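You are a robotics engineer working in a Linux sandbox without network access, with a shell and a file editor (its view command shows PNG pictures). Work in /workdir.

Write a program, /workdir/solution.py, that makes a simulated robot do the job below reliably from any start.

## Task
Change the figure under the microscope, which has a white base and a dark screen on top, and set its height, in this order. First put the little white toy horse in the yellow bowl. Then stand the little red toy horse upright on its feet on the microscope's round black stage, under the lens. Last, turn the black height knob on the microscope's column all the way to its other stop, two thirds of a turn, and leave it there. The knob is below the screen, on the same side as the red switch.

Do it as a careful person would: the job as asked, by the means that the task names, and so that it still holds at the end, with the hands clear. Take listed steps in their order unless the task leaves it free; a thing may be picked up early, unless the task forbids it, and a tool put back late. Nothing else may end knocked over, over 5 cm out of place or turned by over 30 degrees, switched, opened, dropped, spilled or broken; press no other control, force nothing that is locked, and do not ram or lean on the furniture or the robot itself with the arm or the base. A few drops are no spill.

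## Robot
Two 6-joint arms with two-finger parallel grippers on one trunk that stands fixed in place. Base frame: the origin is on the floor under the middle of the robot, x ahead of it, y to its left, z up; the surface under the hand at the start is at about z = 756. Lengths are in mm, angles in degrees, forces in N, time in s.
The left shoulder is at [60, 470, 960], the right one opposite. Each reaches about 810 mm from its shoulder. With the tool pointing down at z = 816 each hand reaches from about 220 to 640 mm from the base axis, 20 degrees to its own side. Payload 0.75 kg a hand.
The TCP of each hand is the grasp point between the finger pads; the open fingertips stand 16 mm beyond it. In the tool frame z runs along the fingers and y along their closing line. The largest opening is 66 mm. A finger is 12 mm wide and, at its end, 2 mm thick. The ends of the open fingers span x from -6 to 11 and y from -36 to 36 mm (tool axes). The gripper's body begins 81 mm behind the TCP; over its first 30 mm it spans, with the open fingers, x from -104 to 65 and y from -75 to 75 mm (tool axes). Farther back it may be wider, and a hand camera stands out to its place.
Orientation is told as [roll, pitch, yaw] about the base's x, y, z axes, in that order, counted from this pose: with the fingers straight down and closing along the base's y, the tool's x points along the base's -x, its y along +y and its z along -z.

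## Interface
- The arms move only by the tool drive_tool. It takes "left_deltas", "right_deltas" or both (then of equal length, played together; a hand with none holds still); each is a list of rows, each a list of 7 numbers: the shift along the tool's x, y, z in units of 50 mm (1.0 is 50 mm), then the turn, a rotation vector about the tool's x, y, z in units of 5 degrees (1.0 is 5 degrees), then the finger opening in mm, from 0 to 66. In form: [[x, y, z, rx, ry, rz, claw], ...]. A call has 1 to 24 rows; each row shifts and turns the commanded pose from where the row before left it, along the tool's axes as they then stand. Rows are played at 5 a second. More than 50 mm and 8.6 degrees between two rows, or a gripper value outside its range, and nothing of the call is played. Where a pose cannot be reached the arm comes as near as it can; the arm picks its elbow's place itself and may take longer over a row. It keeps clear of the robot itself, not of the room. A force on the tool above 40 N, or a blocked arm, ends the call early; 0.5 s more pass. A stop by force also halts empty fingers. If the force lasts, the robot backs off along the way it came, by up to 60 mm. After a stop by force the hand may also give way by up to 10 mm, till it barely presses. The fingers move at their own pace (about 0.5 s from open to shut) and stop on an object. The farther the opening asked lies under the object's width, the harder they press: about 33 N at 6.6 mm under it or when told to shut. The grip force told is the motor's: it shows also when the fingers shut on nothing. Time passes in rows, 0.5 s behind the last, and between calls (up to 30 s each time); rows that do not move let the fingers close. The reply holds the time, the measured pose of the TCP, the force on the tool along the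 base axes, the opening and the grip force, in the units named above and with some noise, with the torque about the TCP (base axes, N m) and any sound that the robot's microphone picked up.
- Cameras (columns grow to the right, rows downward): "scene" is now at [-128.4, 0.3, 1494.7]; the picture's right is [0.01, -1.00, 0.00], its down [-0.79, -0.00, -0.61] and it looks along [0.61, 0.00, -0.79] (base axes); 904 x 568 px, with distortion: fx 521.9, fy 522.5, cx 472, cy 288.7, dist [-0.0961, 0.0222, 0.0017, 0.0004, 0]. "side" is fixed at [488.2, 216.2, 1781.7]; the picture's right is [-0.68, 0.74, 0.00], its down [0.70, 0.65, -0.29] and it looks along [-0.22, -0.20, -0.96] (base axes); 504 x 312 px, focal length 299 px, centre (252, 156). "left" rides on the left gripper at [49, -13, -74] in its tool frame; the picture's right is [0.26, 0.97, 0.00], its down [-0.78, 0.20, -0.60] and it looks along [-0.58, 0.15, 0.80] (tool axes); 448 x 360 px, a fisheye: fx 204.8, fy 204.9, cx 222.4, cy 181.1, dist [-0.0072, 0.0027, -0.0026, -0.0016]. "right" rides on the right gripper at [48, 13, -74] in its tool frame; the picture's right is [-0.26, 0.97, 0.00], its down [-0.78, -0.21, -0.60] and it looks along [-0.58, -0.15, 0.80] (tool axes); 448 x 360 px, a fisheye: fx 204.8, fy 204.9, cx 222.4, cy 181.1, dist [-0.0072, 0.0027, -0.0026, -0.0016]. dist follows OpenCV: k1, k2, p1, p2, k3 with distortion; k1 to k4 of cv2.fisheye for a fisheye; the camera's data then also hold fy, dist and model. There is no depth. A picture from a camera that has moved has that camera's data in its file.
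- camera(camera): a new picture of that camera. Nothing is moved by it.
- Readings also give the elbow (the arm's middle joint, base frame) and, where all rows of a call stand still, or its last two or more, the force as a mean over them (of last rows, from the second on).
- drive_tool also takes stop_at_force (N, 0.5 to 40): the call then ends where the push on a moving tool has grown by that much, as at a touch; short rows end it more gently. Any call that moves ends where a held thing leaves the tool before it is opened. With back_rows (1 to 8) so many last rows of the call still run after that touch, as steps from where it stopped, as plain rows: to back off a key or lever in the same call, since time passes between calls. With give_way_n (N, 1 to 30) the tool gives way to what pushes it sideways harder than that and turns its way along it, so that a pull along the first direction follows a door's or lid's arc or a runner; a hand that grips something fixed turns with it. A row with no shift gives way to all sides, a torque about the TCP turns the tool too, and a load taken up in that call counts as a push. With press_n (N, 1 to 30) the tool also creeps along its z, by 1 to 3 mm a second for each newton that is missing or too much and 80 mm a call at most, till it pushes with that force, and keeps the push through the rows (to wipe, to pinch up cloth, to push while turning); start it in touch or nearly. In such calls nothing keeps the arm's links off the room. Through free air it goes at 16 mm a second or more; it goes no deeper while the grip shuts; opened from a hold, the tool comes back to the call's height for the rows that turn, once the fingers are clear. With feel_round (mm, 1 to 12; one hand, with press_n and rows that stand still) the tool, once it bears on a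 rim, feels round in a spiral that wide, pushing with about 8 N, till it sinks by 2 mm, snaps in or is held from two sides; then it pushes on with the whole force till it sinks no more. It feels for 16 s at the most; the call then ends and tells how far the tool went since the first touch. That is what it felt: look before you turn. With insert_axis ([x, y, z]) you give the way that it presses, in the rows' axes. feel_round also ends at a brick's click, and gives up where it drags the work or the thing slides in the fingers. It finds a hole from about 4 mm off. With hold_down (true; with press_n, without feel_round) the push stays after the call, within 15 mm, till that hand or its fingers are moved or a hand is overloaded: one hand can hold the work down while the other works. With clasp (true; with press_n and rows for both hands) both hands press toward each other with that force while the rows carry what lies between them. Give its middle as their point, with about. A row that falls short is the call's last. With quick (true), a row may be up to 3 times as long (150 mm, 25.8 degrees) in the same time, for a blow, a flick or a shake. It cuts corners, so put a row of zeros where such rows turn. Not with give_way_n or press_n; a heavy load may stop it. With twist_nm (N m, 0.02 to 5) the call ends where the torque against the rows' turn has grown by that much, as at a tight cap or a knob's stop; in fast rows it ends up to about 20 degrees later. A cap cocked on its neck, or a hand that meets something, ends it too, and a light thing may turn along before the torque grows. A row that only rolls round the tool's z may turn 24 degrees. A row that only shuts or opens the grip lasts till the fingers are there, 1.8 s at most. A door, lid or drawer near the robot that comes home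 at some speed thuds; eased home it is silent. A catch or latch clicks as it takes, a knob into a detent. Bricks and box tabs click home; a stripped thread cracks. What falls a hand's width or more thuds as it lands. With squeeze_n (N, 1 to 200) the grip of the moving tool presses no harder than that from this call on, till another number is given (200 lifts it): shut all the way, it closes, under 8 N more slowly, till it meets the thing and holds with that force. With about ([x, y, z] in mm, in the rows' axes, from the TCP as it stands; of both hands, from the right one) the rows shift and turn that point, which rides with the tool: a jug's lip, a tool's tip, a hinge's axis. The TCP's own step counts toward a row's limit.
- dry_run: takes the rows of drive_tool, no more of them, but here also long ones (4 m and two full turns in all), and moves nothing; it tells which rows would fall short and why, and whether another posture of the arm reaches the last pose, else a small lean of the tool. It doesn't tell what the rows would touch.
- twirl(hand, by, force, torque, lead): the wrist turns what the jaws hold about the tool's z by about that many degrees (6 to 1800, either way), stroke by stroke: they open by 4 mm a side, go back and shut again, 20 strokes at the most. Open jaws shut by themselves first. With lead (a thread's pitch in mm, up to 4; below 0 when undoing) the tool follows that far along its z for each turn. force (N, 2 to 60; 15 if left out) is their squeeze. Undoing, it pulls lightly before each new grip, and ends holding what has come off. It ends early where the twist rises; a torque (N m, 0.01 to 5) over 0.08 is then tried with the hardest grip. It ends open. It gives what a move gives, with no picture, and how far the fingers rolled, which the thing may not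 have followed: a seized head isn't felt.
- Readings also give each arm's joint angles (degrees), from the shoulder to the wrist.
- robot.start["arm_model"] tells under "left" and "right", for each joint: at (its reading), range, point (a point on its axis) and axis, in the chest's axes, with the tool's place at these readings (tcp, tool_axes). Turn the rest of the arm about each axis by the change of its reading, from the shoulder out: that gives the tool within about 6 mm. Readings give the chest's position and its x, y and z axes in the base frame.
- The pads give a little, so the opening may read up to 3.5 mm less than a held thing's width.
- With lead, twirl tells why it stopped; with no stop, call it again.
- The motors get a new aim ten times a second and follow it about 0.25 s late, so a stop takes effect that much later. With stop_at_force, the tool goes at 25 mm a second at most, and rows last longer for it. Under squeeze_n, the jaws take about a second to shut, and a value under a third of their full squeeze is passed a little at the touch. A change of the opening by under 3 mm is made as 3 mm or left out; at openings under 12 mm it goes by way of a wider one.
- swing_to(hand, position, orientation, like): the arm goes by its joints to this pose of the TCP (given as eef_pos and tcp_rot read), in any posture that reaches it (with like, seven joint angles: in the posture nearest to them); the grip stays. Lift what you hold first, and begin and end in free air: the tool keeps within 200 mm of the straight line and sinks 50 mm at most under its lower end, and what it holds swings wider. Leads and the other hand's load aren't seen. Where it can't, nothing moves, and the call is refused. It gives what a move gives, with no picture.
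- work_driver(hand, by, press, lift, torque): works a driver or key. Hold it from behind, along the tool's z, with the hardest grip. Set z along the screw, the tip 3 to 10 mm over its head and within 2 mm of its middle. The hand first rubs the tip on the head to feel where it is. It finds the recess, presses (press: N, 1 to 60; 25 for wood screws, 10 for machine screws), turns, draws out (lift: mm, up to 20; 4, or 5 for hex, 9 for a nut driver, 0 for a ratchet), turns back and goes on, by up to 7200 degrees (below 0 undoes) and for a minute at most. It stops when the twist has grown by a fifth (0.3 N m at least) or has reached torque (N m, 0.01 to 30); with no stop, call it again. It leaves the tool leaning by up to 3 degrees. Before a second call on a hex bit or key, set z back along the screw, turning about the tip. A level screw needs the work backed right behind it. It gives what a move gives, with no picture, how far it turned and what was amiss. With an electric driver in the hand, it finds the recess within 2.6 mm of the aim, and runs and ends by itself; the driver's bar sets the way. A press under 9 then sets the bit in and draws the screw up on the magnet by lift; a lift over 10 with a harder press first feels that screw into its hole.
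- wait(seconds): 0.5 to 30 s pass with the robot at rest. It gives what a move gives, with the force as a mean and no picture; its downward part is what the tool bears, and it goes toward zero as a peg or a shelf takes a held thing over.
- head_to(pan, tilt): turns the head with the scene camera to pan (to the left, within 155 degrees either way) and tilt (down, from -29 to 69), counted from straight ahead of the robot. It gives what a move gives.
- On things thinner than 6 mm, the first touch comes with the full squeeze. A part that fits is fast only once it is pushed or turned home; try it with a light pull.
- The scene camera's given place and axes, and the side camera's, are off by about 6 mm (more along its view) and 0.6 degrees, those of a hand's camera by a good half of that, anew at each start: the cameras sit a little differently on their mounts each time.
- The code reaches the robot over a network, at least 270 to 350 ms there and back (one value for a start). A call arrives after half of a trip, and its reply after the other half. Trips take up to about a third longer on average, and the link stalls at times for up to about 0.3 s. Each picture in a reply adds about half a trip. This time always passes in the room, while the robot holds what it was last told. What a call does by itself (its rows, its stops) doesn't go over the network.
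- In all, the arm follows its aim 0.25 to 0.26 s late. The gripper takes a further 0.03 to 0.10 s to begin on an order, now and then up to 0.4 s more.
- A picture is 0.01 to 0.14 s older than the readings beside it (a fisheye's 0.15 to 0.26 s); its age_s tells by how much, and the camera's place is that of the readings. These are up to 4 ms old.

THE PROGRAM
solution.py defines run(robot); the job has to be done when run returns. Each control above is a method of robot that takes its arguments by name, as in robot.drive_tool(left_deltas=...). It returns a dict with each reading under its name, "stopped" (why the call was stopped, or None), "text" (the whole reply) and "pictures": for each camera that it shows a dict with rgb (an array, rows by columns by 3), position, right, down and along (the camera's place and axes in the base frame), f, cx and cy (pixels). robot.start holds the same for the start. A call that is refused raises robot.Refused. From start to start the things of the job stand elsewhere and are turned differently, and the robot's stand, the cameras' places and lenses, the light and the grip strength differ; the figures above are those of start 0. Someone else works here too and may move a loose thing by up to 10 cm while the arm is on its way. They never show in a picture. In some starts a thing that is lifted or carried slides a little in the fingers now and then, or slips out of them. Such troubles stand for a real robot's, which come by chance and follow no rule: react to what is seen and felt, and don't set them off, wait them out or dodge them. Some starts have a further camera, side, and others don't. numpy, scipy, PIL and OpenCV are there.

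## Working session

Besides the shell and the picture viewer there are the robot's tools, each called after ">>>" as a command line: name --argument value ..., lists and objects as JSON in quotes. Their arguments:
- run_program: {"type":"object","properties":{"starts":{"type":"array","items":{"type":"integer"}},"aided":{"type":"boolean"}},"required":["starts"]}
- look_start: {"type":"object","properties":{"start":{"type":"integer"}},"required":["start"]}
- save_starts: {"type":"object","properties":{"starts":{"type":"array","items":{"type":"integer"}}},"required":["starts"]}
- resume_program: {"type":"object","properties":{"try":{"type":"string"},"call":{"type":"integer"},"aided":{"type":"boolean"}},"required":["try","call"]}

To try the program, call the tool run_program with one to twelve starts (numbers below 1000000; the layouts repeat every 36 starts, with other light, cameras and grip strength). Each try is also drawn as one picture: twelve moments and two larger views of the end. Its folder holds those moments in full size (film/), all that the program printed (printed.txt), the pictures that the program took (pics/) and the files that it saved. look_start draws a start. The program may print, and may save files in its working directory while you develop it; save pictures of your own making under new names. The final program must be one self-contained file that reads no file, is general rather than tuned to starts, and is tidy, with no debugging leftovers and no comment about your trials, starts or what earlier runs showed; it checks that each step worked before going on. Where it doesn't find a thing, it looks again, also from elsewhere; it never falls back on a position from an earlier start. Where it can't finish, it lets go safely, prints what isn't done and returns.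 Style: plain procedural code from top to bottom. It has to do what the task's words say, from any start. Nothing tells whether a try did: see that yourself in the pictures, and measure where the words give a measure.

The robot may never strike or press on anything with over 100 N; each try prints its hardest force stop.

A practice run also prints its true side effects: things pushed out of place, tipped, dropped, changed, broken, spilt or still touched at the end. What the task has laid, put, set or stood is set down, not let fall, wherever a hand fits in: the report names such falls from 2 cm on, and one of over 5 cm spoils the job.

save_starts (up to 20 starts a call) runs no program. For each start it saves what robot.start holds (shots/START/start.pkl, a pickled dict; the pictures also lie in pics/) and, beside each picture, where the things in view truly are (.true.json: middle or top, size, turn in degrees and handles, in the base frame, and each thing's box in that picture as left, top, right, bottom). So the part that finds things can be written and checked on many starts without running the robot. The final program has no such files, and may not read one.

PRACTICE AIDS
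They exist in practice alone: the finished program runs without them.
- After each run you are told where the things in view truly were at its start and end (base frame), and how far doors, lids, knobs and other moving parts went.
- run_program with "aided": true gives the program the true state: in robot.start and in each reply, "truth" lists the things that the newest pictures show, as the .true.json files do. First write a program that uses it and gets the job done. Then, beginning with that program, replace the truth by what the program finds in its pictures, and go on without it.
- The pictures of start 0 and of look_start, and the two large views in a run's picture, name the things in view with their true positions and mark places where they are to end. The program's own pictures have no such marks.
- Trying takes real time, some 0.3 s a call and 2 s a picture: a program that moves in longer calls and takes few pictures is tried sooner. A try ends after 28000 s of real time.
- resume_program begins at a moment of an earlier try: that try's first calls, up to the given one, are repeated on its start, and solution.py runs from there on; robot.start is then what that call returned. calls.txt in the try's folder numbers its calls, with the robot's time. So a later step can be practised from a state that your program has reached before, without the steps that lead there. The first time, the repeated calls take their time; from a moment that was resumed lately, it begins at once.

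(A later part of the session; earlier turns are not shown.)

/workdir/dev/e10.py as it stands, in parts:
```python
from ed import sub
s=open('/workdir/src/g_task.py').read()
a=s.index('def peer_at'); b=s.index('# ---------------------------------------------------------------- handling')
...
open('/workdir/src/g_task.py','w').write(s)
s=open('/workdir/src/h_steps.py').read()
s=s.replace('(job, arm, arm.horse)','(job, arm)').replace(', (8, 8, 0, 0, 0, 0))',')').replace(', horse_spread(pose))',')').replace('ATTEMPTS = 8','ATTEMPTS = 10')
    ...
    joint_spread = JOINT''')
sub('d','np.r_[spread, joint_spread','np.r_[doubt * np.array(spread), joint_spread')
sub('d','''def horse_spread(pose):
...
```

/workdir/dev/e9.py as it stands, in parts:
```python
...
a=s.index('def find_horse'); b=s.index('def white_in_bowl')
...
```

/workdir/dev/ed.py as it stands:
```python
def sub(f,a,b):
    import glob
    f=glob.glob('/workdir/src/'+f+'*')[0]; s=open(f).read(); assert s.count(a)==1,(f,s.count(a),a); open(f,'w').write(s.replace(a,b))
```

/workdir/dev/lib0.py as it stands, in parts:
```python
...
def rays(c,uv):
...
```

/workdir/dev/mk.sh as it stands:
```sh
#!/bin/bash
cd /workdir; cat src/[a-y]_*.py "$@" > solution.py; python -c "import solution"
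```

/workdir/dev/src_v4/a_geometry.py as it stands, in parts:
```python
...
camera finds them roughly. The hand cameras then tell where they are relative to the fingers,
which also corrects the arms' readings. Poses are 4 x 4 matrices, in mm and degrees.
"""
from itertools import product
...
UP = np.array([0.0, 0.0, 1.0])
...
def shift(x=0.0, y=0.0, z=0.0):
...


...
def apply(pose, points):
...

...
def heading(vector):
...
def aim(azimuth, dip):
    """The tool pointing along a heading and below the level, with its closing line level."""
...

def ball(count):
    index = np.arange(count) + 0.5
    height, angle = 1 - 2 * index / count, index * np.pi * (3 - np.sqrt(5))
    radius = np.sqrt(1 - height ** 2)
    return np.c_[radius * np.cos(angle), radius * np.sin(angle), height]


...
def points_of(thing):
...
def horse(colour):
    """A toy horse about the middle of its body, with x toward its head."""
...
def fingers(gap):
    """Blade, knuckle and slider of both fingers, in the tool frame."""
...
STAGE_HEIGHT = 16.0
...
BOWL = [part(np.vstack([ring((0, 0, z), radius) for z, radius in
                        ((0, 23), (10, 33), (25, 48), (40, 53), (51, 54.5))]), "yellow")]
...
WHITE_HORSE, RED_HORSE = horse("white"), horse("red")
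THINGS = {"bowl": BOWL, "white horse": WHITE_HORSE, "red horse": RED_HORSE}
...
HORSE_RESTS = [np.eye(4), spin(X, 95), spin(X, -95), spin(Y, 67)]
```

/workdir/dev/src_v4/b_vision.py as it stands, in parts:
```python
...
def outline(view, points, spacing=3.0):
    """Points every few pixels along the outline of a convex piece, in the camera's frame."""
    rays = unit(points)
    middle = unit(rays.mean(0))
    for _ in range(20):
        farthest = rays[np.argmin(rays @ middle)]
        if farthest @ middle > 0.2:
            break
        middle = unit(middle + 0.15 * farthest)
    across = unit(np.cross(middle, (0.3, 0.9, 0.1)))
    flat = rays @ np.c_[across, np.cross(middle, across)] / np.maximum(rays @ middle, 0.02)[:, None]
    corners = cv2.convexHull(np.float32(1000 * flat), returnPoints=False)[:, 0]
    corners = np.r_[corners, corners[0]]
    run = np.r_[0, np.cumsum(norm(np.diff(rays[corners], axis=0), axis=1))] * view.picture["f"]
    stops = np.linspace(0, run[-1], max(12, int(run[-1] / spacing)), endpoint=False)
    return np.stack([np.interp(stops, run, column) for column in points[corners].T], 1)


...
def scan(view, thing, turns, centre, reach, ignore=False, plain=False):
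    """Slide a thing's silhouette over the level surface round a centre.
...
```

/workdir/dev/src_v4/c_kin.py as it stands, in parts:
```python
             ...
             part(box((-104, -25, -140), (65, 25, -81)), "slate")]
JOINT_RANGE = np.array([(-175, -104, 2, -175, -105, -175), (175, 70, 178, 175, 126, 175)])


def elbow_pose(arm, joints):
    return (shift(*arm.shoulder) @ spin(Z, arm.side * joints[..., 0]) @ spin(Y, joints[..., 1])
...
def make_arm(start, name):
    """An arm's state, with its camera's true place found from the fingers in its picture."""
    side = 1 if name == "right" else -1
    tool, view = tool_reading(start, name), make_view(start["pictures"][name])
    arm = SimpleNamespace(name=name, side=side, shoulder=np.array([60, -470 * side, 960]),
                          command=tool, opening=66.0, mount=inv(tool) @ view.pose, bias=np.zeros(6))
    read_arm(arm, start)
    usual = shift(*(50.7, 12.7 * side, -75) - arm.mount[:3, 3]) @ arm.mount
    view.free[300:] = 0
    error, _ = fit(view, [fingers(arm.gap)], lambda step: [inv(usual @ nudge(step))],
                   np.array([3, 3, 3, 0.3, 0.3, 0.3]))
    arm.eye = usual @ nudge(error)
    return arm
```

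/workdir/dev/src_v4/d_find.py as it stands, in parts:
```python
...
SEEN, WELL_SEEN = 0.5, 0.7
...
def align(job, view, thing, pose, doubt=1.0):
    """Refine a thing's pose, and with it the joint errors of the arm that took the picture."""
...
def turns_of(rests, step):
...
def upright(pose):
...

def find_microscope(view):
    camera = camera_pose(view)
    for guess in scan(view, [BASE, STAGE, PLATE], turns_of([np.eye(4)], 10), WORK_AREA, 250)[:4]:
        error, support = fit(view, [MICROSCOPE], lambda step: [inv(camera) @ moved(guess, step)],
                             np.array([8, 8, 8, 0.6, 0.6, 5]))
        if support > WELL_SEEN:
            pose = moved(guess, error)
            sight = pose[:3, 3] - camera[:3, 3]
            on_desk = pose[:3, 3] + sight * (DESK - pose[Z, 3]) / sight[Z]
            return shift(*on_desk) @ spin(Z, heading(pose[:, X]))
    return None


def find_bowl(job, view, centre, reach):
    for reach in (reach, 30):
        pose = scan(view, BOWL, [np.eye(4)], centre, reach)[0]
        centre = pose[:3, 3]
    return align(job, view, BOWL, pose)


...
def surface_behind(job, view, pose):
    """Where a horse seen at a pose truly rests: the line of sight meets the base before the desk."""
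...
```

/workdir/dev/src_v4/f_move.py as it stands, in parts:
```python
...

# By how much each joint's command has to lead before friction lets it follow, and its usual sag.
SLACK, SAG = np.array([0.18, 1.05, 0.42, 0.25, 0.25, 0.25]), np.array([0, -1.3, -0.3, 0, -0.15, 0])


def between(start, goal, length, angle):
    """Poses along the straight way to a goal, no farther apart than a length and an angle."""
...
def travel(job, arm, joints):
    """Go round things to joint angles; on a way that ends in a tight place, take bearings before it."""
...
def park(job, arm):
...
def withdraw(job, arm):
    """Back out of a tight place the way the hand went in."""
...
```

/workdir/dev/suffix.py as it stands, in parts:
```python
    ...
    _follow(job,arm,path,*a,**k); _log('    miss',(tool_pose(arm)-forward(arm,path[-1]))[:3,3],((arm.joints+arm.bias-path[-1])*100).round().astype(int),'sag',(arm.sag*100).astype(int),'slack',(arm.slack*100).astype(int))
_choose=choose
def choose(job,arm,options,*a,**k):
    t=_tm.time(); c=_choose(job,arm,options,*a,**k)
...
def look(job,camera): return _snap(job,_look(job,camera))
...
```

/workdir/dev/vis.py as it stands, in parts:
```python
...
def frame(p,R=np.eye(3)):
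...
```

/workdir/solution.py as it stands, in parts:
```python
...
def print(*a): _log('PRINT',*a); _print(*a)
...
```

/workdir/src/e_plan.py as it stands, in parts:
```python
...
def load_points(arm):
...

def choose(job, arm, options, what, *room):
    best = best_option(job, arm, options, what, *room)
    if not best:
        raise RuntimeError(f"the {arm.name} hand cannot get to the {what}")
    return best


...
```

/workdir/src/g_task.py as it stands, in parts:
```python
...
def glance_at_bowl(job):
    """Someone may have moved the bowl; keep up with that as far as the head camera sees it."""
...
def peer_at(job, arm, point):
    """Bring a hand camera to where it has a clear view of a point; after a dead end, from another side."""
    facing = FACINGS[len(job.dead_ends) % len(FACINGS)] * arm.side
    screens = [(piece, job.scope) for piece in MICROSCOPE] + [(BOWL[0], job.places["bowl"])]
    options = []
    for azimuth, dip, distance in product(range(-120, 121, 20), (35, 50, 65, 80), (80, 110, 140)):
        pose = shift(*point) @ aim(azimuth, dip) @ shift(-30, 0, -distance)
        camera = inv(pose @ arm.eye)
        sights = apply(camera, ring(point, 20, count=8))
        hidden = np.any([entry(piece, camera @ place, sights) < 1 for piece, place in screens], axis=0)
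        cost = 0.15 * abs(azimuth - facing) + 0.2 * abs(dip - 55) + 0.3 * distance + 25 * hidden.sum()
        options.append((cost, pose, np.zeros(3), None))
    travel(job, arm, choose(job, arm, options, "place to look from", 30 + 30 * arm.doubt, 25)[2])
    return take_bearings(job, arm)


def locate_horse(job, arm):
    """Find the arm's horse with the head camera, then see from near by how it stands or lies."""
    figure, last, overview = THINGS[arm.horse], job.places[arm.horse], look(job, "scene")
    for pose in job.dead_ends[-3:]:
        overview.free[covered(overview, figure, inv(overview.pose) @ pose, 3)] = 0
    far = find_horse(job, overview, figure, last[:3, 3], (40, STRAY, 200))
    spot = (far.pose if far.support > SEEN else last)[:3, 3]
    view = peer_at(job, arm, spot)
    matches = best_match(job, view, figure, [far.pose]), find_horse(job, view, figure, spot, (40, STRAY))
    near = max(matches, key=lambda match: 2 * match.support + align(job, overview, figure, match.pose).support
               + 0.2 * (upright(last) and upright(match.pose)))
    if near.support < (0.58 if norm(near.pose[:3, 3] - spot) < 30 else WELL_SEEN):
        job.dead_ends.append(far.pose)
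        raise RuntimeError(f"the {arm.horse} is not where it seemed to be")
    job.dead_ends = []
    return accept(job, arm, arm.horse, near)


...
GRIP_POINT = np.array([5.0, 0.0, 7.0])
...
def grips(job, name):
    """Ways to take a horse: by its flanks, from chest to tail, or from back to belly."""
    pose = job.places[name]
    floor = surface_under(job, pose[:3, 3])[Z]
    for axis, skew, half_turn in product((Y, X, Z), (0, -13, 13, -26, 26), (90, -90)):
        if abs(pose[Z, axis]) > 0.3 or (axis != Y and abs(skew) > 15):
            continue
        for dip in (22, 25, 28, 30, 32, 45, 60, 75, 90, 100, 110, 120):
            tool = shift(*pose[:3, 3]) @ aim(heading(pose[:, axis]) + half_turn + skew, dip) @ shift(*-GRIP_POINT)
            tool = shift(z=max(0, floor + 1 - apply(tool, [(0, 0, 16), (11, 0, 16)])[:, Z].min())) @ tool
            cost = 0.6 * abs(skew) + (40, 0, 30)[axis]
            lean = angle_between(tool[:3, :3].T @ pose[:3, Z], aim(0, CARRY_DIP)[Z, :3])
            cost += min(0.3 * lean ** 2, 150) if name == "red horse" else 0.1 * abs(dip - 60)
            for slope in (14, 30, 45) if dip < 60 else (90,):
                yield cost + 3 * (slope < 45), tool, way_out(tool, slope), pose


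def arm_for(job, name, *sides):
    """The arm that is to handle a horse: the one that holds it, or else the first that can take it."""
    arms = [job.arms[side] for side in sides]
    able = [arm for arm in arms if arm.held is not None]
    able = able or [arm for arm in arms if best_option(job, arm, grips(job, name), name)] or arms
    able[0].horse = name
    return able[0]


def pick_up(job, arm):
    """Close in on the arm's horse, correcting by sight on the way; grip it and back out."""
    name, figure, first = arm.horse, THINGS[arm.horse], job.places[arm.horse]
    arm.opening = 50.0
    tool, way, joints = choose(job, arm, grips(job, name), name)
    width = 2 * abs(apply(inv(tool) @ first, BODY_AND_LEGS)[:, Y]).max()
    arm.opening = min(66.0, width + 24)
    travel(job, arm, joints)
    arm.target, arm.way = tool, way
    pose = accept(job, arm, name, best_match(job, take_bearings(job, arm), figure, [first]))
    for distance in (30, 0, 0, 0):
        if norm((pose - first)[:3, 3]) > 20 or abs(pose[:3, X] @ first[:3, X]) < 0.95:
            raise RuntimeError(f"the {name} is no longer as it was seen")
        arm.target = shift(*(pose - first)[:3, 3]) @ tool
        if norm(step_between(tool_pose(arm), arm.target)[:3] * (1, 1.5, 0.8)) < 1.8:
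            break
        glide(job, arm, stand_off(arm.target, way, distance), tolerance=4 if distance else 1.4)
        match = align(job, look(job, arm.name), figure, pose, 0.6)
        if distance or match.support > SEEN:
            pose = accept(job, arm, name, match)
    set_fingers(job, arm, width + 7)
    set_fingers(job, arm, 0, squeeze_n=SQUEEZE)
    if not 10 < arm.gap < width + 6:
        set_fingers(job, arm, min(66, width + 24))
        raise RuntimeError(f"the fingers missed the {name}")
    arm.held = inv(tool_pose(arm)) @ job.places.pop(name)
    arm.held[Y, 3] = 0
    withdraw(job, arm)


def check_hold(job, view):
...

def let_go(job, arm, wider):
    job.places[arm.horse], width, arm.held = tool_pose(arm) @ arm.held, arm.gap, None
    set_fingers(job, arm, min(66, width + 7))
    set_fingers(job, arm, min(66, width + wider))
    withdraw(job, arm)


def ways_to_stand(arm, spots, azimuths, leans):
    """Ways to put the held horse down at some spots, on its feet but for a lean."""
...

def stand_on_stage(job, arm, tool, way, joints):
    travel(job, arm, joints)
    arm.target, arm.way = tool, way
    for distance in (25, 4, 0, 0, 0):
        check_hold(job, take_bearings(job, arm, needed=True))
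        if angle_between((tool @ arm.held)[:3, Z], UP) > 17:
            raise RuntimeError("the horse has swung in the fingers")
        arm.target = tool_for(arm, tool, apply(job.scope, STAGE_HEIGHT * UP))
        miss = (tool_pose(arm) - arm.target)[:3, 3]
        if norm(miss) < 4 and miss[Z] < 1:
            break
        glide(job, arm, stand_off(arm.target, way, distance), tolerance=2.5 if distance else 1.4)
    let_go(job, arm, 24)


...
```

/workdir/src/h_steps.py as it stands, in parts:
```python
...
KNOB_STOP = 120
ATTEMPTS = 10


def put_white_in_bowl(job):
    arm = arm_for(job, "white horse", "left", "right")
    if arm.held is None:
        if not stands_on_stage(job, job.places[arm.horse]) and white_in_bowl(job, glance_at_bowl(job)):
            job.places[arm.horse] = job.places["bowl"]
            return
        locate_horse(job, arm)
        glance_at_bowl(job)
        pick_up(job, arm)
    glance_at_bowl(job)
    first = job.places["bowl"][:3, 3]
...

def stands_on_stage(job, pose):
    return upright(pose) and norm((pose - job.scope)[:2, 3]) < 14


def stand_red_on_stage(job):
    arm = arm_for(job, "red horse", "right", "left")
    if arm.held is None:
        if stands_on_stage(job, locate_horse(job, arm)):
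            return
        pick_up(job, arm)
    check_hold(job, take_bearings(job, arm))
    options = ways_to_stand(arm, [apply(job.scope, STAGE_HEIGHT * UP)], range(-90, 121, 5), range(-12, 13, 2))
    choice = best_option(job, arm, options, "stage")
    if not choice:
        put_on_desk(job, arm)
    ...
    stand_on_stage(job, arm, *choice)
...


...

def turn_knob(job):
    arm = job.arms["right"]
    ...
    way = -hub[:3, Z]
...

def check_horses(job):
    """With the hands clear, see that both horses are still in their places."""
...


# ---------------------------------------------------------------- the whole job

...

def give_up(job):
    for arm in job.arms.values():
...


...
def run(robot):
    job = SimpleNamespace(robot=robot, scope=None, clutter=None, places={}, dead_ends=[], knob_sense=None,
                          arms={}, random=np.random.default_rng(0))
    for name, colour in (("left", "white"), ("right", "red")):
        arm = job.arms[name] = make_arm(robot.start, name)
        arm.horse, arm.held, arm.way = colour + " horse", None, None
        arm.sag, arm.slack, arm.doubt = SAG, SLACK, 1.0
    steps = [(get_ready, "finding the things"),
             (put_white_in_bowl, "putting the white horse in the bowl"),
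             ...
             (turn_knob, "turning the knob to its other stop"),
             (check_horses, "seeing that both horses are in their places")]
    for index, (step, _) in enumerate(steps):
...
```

```bash
cd /workdir/dev; python - <<'E'
from ed import sub
import glob,re
f='/workdir/src/g_task.py'; s=open(f).read()
i=s.index('def arm_for'); j=s.index('    width = 2 * abs(')
s=s[:i]+'''def holder(job):
    return next((arm for arm in job.arms.values() if arm.held is not None), None)


def pick_up(job, arm, helper=None):
    """Close in on the horse, correcting by sight on the way; grip it and back out.

    The helper takes over if the arm cannot get to it. Returns the one that holds the horse.
    """
    name, figure, first = job.horse, THINGS[job.horse], job.places[job.horse]
    arm.opening = 50.0
    grip = best_option(job, arm, grips(job, name), name)
    if not grip and not helper:
        raise RuntimeError(f"neither hand can get to the {name}")
    if not grip:
        park(job, arm)
        locate_horse(job, helper)
        return pick_up(job, helper)
    tool, way, joints = grip
'''+s[j:]
open(f,'w').write(s)
sub('g','''    arm.held[Y, 3] = 0
    withdraw(job, arm)
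''','''    arm.held[Y, 3] = 0
    withdraw(job, arm)
    return arm
''')
sub('g','''    travel(job, arm, choose(job, arm, options, "place to look from"''','''    arm.opening = 66.0
    travel(job, arm, choose(job, arm, options, "place to look from"''')
sub('g',"Find the arm's horse with","Find the horse with")
sub('h','''    arm = arm_for(job, "white horse", "left", "right")
    if arm.held is None:''','''    job.horse, arm = "white horse", holder(job)
    if not arm:''')
sub('h','''        locate_horse(job, arm)
        glance_at_bowl(job)
        pick_up(job, arm)
''','''        locate_horse(job, job.arms["left"])
        glance_at_bowl(job)
        arm = pick_up(job, job.arms["left"], job.arms["right"])
''')
sub('h','''    arm = arm_for(job, "red horse", "right", "left")
    if arm.held is None:
        if stands_on_stage(job, locate_horse(job, arm)):
            return
        pick_up(job, arm)
''','''    job.horse, arm = "red horse", holder(job)
    if not arm:
        if stands_on_stage(job, locate_horse(job, job.arms["right"])):
            return
        arm = pick_up(job, job.arms["right"], job.arms["left"])
''')
f='/workdir/src/h_steps.py'; s=open(f).read()
i=s.index('def check_horses'); j=s.index('# ---------------------------------------------------------------- the whole job')
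s=s[:i]+'''def check_red(job):
    """With the hands clear, see that the red horse still stands; if in doubt, go and look."""
    view, pose = look(job, "scene"), job.places.get("red horse")
    if holder(job) or not stands_on_stage(job, pose) or align(job, view, RED_HORSE, pose).support < SEEN:
        stand_red_on_stage(job)
        for arm in job.arms.values():
            park(job, arm)


'''+s[j:]
open(f,'w').write(s)
sub('h','''    for name, colour in (("left", "white"), ("right", "red")):
        arm = job.arms[name] = make_arm(robot.start, name)
        arm.horse, arm.held, arm.way = colour + " horse", None, None
''','''    for name in ("left", "right"):
        arm = job.arms[name] = make_arm(robot.start, name)
        arm.held, arm.way = None, None
''')
sub('h','''             (check_horses, "seeing that both horses are in their places")]''','''             (put_white_in_bowl, "seeing that the white horse is still in the bowl"),
             (check_red, "seeing that the red horse still stands")]''')
sub('h','arms={}, random','horse=None, arms={}, random')
for f in glob.glob('/workdir/src/*.py'):
    s=open(f).read(); open(f,'w').write(s.replace('arm.horse','job.horse'))
s=open('suffix.py').read()
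s=s.replace('_choose=choose\ndef choose(','_choose=best_option\ndef best_option(')
open('suffix.py','w').write(s)
open('exp4.py','w').write('''
# ---- development experiment: the left hand is told that it cannot get to the white horse
_bo=best_option
def best_option(job,arm,options,what,*a):
    return None if arm.name=='left' and what=='white horse' else _bo(job,arm,options,what,*a)
''')
E
./mk.sh dev/suffix.py dev/exp4.py
```

```text
(no output)
```

>>> run_program --starts '[21609]' --aided true

```text
start 21609: the program ran to its end; ended at 330 s after 111 calls; force stops 0; side effects: none; picture: runs/027_start21609/film.png
truly, at the start (base frame, mm): toy horse middle [441.0, -72.0, 795.0], turned 90.0 degrees; trinket bowl middle [353.0, 128.0, 782.0], turned 91.0 degrees; toy horse middle [380.0, -340.0, 779.0], turned -55.0 degrees; coin microscope stage top [441.0, -77.0, 772.0], turned -120.0 degrees; coin microscope focus dial middle [472.0, -133.0, 908.0], turned to 0.0 degrees (shut 0.0, open 240.0); coin microscope middle [462.0, -89.0, 901.0], turned -120.0 degrees; coin microscope lamp switch middle [380.0, -108.0, 777.0], turned to -0.0 degrees (shut 0.0, open 40.0); coin microscope plug middle [555.0, 60.0, 777.0], turned 89.0 degrees; coin microscope cord middle [598.0, -15.0, 770.0]; desk lamp arm middle [596.0, -184.0, 1292.0], turned to 0.1 degrees (shut -15.0, open 35.0); model lorry middle [620.0, 150.0, 776.0], turned 110.0 degrees; ink pad middle [670.0, -79.0, 764.0], turned 91.0 degrees
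truly, at the end (base frame, mm): toy horse middle [357.0, 135.0, 774.0], turned 142.0 degrees; trinket bowl middle [352.0, 127.0, 782.0], turned 88.0 degrees; toy horse middle [436.0, -78.0, 795.0], turned 179.0 degrees; coin microscope stage top [442.0, -77.0, 772.0], turned -120.0 degrees; coin microscope focus dial middle [473.0, -133.0, 908.0], turned to 240.0 degrees (shut 0.0, open 240.0)
truly, parts that move: coin microscope focus dial turns from 0 (shut) to 240 (open) degrees: 0 at the start, 0 to 240 on the way, 240 at the end; coin microscope lamp switch turns from 0 (shut) to 40 (open) degrees: -0 at the start, -0 to -0 on the way, -0 at the end; desk lamp arm turns from -15 (shut) to 35 (open) degrees: 0.1 at the start, 0.1 to 0.1 on the way, 0.1 at the end; calculator point key slides from 0 (shut) to 2 (open) mm: -0 at the start, -0 to -0 on the way, -0 at the end; calculator equals key slides from 0 (shut) to 2 (open) mm: -0 at the start, -0 to -0 on the way, -0 at the end; calculator zero key slides from 0 (shut) to 2 (open) mm: -0 at the start, -0 to -0 on the way, -0 at the end; calculator plus key slides from 0 (shut) to 2 (open) mm: -0 at the start, -0 to -0 on the way, -0 at the end; calculator two key slides from 0 (shut) to 2 (open) mm: -0 at the start, -0 to -0 on the way, -0 at the end
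Done: the white horse is in the bowl, the red one on the stage, the knob at its other stop.
```

```bash
cd /workdir/dev; python - <<'E'
from ed import sub
sub('h','except (RuntimeError, job.robot.Refused) as trouble:','except (RuntimeError, ValueError, cv2.error, job.robot.Refused) as trouble:')
E
./mk.sh; python - <<'E'
import ast,collections
s=open('/workdir/solution.py').read(); t=ast.parse(s)
loads=collections.Counter(n.id for n in ast.walk(t) if isinstance(n,ast.Name) and isinstance(n.ctx,ast.Load))
top=[n.name for n in t.body if isinstance(n,ast.FunctionDef)]+[x.id for n in t.body if isinstance(n,ast.Assign) for g in n.targets for x in ast.walk(g) if isinstance(x,ast.Name)]
print('unused',[n for n in top if not loads[n]], 'dups',[n for n,c in collections.Counter(top).items() if c>1])
for f in ast.walk(t):
    if isinstance(f,ast.FunctionDef):
        L={n.id for n in ast.walk(f) if isinstance(n,ast.Name) and isinstance(n.ctx,ast.Load)}
        S={n.id for n in ast.walk(f) if isinstance(n,ast.Name) and isinstance(n.ctx,ast.Store)}|{a.arg for a in f.args.args}
        if S-L-{'_'}: print(f.name,'unused',S-L)
        if S&set(top): print(f.name,'shadows',S&set(top))
print('no doc',[f.name for f in t.body if isinstance(f,ast.FunctionDef) and not ast.get_docstring(f) and f.end_lineno-f.lineno>3])
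for i,l in enumerate(s.split('\n')):
    if len(l)>108: print(i+1,l)
E
```

```text
unused [] dups []
outline shadows {'run'}
no doc ['ball', 'ring', 'nearest_posture', 'read_arm', 'find_microscope', 'find_bowl', 'choose', 'let_go', 'stand_on_stage', 'put_white_in_bowl', 'stand_red_on_stage', 'turn_knob', 'give_up', 'run']
406         return (eye + (points - eye) * (centre[Z] - eye[Z]) / (points[:, 2:] - eye[Z]) - centre)[:, :2] / cell
543     spread = (8, 8, 0, 0, 0, 0) if thing is BOWL else (4, 4, 0, 0, 0, 8) if upright(pose) else (4, 4, 1, 5, 5, 8)
546     error, support = fit(view, [thing, MICROSCOPE], place, np.r_[doubt * np.array(spread), joint_spread, scope_spread])
620         poses = scan(view, figure, turns_of(HORSE_RESTS, 15), surface_behind(job, view, rough), 35, ignore, plain)
670     return np.array(list(product(*(np.linspace(a, b, int((b - a) / spacing) + 2) for a, b in zip(low, high)))))
707     over = np.array([np.hypot(x, y) - half_x, z - half_z] if rounded else [x - half_x, y - half_y, z - half_z])
1019     near = max(matches, key=lambda match: 2 * match.support + align(job, overview, figure, match.pose).support
1044             tool = shift(*pose[:3, 3]) @ aim(heading(pose[:, axis]) + half_turn + skew, dip) @ shift(*-GRIP_POINT)
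1126     points = apply(tool, np.vstack([load_points(arm), points_of(fingers(arm.gap + 14)) + (0, 0, 3)])) - middle
1224     options = ways_to_stand(arm, [apply(job.scope, STAGE_HEIGHT * UP)], range(-90, 121, 5), range(-12, 13, 2))
```

```bash
cd /workdir/dev; python - <<'E'
from ed import sub
sub('b','''    run = np.r_[0, np.cumsum(norm(np.diff(rays[corners], axis=0), axis=1))] * view.picture["f"]
    stops = np.linspace(0, run[-1], max(12, int(run[-1] / spacing)), endpoint=False)
    return np.stack([np.interp(stops, run, column)''','''    length = np.r_[0, np.cumsum(norm(np.diff(rays[corners], axis=0), axis=1))] * view.picture["f"]
    stops = np.linspace(0, length[-1], max(12, int(length[-1] / spacing)), endpoint=False)
    return np.stack([np.interp(stops, length, column)''')
sub('b','''        return (eye + (points - eye) * (centre[Z] - eye[Z]) / (points[:, 2:] - eye[Z]) - centre)[:, :2] / cell
''','''        cast = eye + (points - eye) * (centre[Z] - eye[Z]) / (points[:, 2:] - eye[Z])
        return (cast - centre)[:, :2] / cell
''')
sub('d','''    spread = (8, 8, 0, 0, 0, 0) if thing is BOWL else (4, 4, 0, 0, 0, 8) if upright(pose) else (4, 4, 1, 5, 5, 8)
''','''    horse_spread = (4, 4, 0, 0, 0, 8) if upright(pose) else (4, 4, 1, 5, 5, 8)
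    spread = doubt * np.array((8, 8, 0, 0, 0, 0) if thing is BOWL else horse_spread)
''')
sub('d','np.r_[doubt * np.array(spread), joint_spread','np.r_[spread, joint_spread')
sub('d','''        poses = scan(view, figure, turns_of(HORSE_RESTS, 15), surface_behind(job, view, rough), 35, ignore, plain)
''','''        middle = surface_behind(job, view, rough)
        poses = scan(view, figure, turns_of(HORSE_RESTS, 15), middle, 35, ignore, plain)
''')
sub('e','''    return np.array(list(product(*(np.linspace(a, b, int((b - a) / spacing) + 2) for a, b in zip(low, high)))))
''','''    lines = [np.linspace(a, b, int((b - a) / spacing) + 2) for a, b in zip(low, high)]
    return np.array(list(product(*lines)))
''')
sub('e','''    over = np.array([np.hypot(x, y) - half_x, z - half_z] if rounded else [x - half_x, y - half_y, z - half_z])
''','''    beside = [np.hypot(x, y) - half_x] if rounded else [x - half_x, y - half_y]
    over = np.array(beside + [z - half_z])
''')
sub('g','''    near = max(matches, key=lambda match: 2 * match.support + align(job, overview, figure, match.pose).support
               + 0.2 * (upright(last) and upright(match.pose)))
''','''    scores = [2 * match.support + align(job, overview, figure, match.pose).support
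              + 0.2 * (upright(last) and upright(match.pose)) for match in matches]
    near = matches[np.argmax(scores)]
''')
sub('g','''        for dip in (22, 25, 28, 30, 32, 45, 60, 75, 90, 100, 110, 120):
            tool = shift(*pose[:3, 3]) @ aim(heading(pose[:, axis]) + half_turn + skew, dip) @ shift(*-GRIP_POINT)
''','''        azimuth = heading(pose[:, axis]) + half_turn + skew
        for dip in (22, 25, 28, 30, 32, 45, 60, 75, 90, 100, 110, 120):
            tool = shift(*pose[:3, 3]) @ aim(azimuth, dip) @ shift(*-GRIP_POINT)
''')
f='/workdir/src/g_task.py'; s=open(f).read(); open(f,'w').write(s.replace('half_turn','across'))
sub('g','''    points = apply(tool, np.vstack([load_points(arm), points_of(fingers(arm.gap + 14)) + (0, 0, 3)])) - middle
''','''    opened = points_of(fingers(arm.gap + 14)) + (0, 0, 3)
    points = apply(tool, np.vstack([load_points(arm), opened])) - middle
''')
sub('h','''    options = ways_to_stand(arm, [apply(job.scope, STAGE_HEIGHT * UP)], range(-90, 121, 5), range(-12, 13, 2))
''','''    middle = apply(job.scope, STAGE_HEIGHT * UP)
    options = ways_to_stand(arm, [middle], range(-90, 121, 5), range(-12, 13, 2))
''')
def doc(f,head,text): sub(f,head+'\n',head+'\n    """'+text+'"""\n')
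doc('a','def ball(count):','Points spread evenly over the unit sphere.')
doc('d','def find_microscope(view):',"The microscope's pose on the desk, or None if the picture does not show it.")
doc('d','def find_bowl(job, view, centre, reach):','The best match for the bowl within some reach of a centre.')
doc('e','def choose(job, arm, options, what, *room):','The best option, where there has to be one.')
doc('g','def let_go(job, arm, wider):','Ease the fingers off the horse that has been set down, and back out.')
doc('g','def stand_on_stage(job, arm, tool, way, joints):','Bring the held horse in under the lens and lower it onto its feet, correcting by sight.')
doc('h','def put_white_in_bowl(job):','Set the white horse down in the bowl, unless it shows there already.')
doc('h','def stand_red_on_stage(job):','Stand the red horse on the stage, and see that it stands; set it down anew if it is held badly.')
doc('h','def turn_knob(job):','Turn the knob away from the stop that its pointer shows, till the other stop is felt and seen.')
doc('h','def give_up(job):','Set down what is held and take the hands away.')
sub('h','''    job = SimpleNamespace(robot=robot, scope=None, clutter=None, places={}, dead_ends=[], knob_sense=None,
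                          horse=None, arms={}, random=np.random.default_rng(0))
    for name in ("left", "right"):
        arm = job.arms[name] = make_arm(robot.start, name)
        arm.held, arm.way = None, None
        arm.sag, arm.slack, arm.doubt = SAG, SLACK, 1.0
''','''    arms = {name: make_arm(robot.start, name) for name in ("left", "right")}
    job = SimpleNamespace(robot=robot, arms=arms, scope=None, clutter=None, places={}, horse=None,
                          dead_ends=[], knob_sense=None, random=np.random.default_rng(0))
''')
sub('f','''# By how much each joint's command has to lead before friction lets it follow, and its usual sag.
SLACK, SAG = np.array([0.18, 1.05, 0.42, 0.25, 0.25, 0.25]), np.array([0, -1.3, -0.3, 0, -0.15, 0])


''','')
sub('c','''126, 175)])
''','''126, 175)])
# By how much each joint's command has to lead before friction lets it follow, and its usual sag.
SLACK, SAG = np.array([0.18, 1.05, 0.42, 0.25, 0.25, 0.25]), np.array([0, -1.3, -0.3, 0, -0.15, 0])
''')
sub('c','''    """An arm's state, with its camera's true place found from the fingers in its picture."""
''','''    """An arm's state, with its camera's true place (eye) found from the fingers in its picture.

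    The bias is what the joint readings lack, and the doubt how uncertain that is. Held is the pose
    of a horse in the tool frame. In a tight place, target is the tool's goal and way its way out.
    """
''')
sub('c','''                          command=tool, opening=66.0, mount=inv(tool) @ view.pose, bias=np.zeros(6))
''','''                          mount=inv(tool) @ view.pose, command=tool, opening=66.0, sag=SAG, slack=SLACK,
                          bias=np.zeros(6), doubt=1.0, held=None, target=None, way=None)
''')
sub('a','''which also corrects the arms' readings. Poses are 4 x 4 matrices, in mm and degrees.
''','''which also corrects the arms' readings. Each step is checked by sight; one that went wrong is
begun again from a new look. Poses are 4 x 4 matrices, in mm and degrees.
''')
# define before use
f='/workdir/src/h_steps.py'; s=open(f).read()
i=s.index('def stands_on_stage'); j=s.index('def stand_red_on_stage'); b=s[i:j]; s=s[:i]+s[j:]
s=s.replace('def put_white_in_bowl',b+'def put_white_in_bowl',1).replace('ATTEMPTS = 10\n','',1).replace('the whole job\n\n','the whole job\n\nATTEMPTS = 10\n\n\n')
open(f,'w').write(s)
E
./mk.sh dev/suffix.py; cp -r ../src src_v5
```

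```text
(no output)
```

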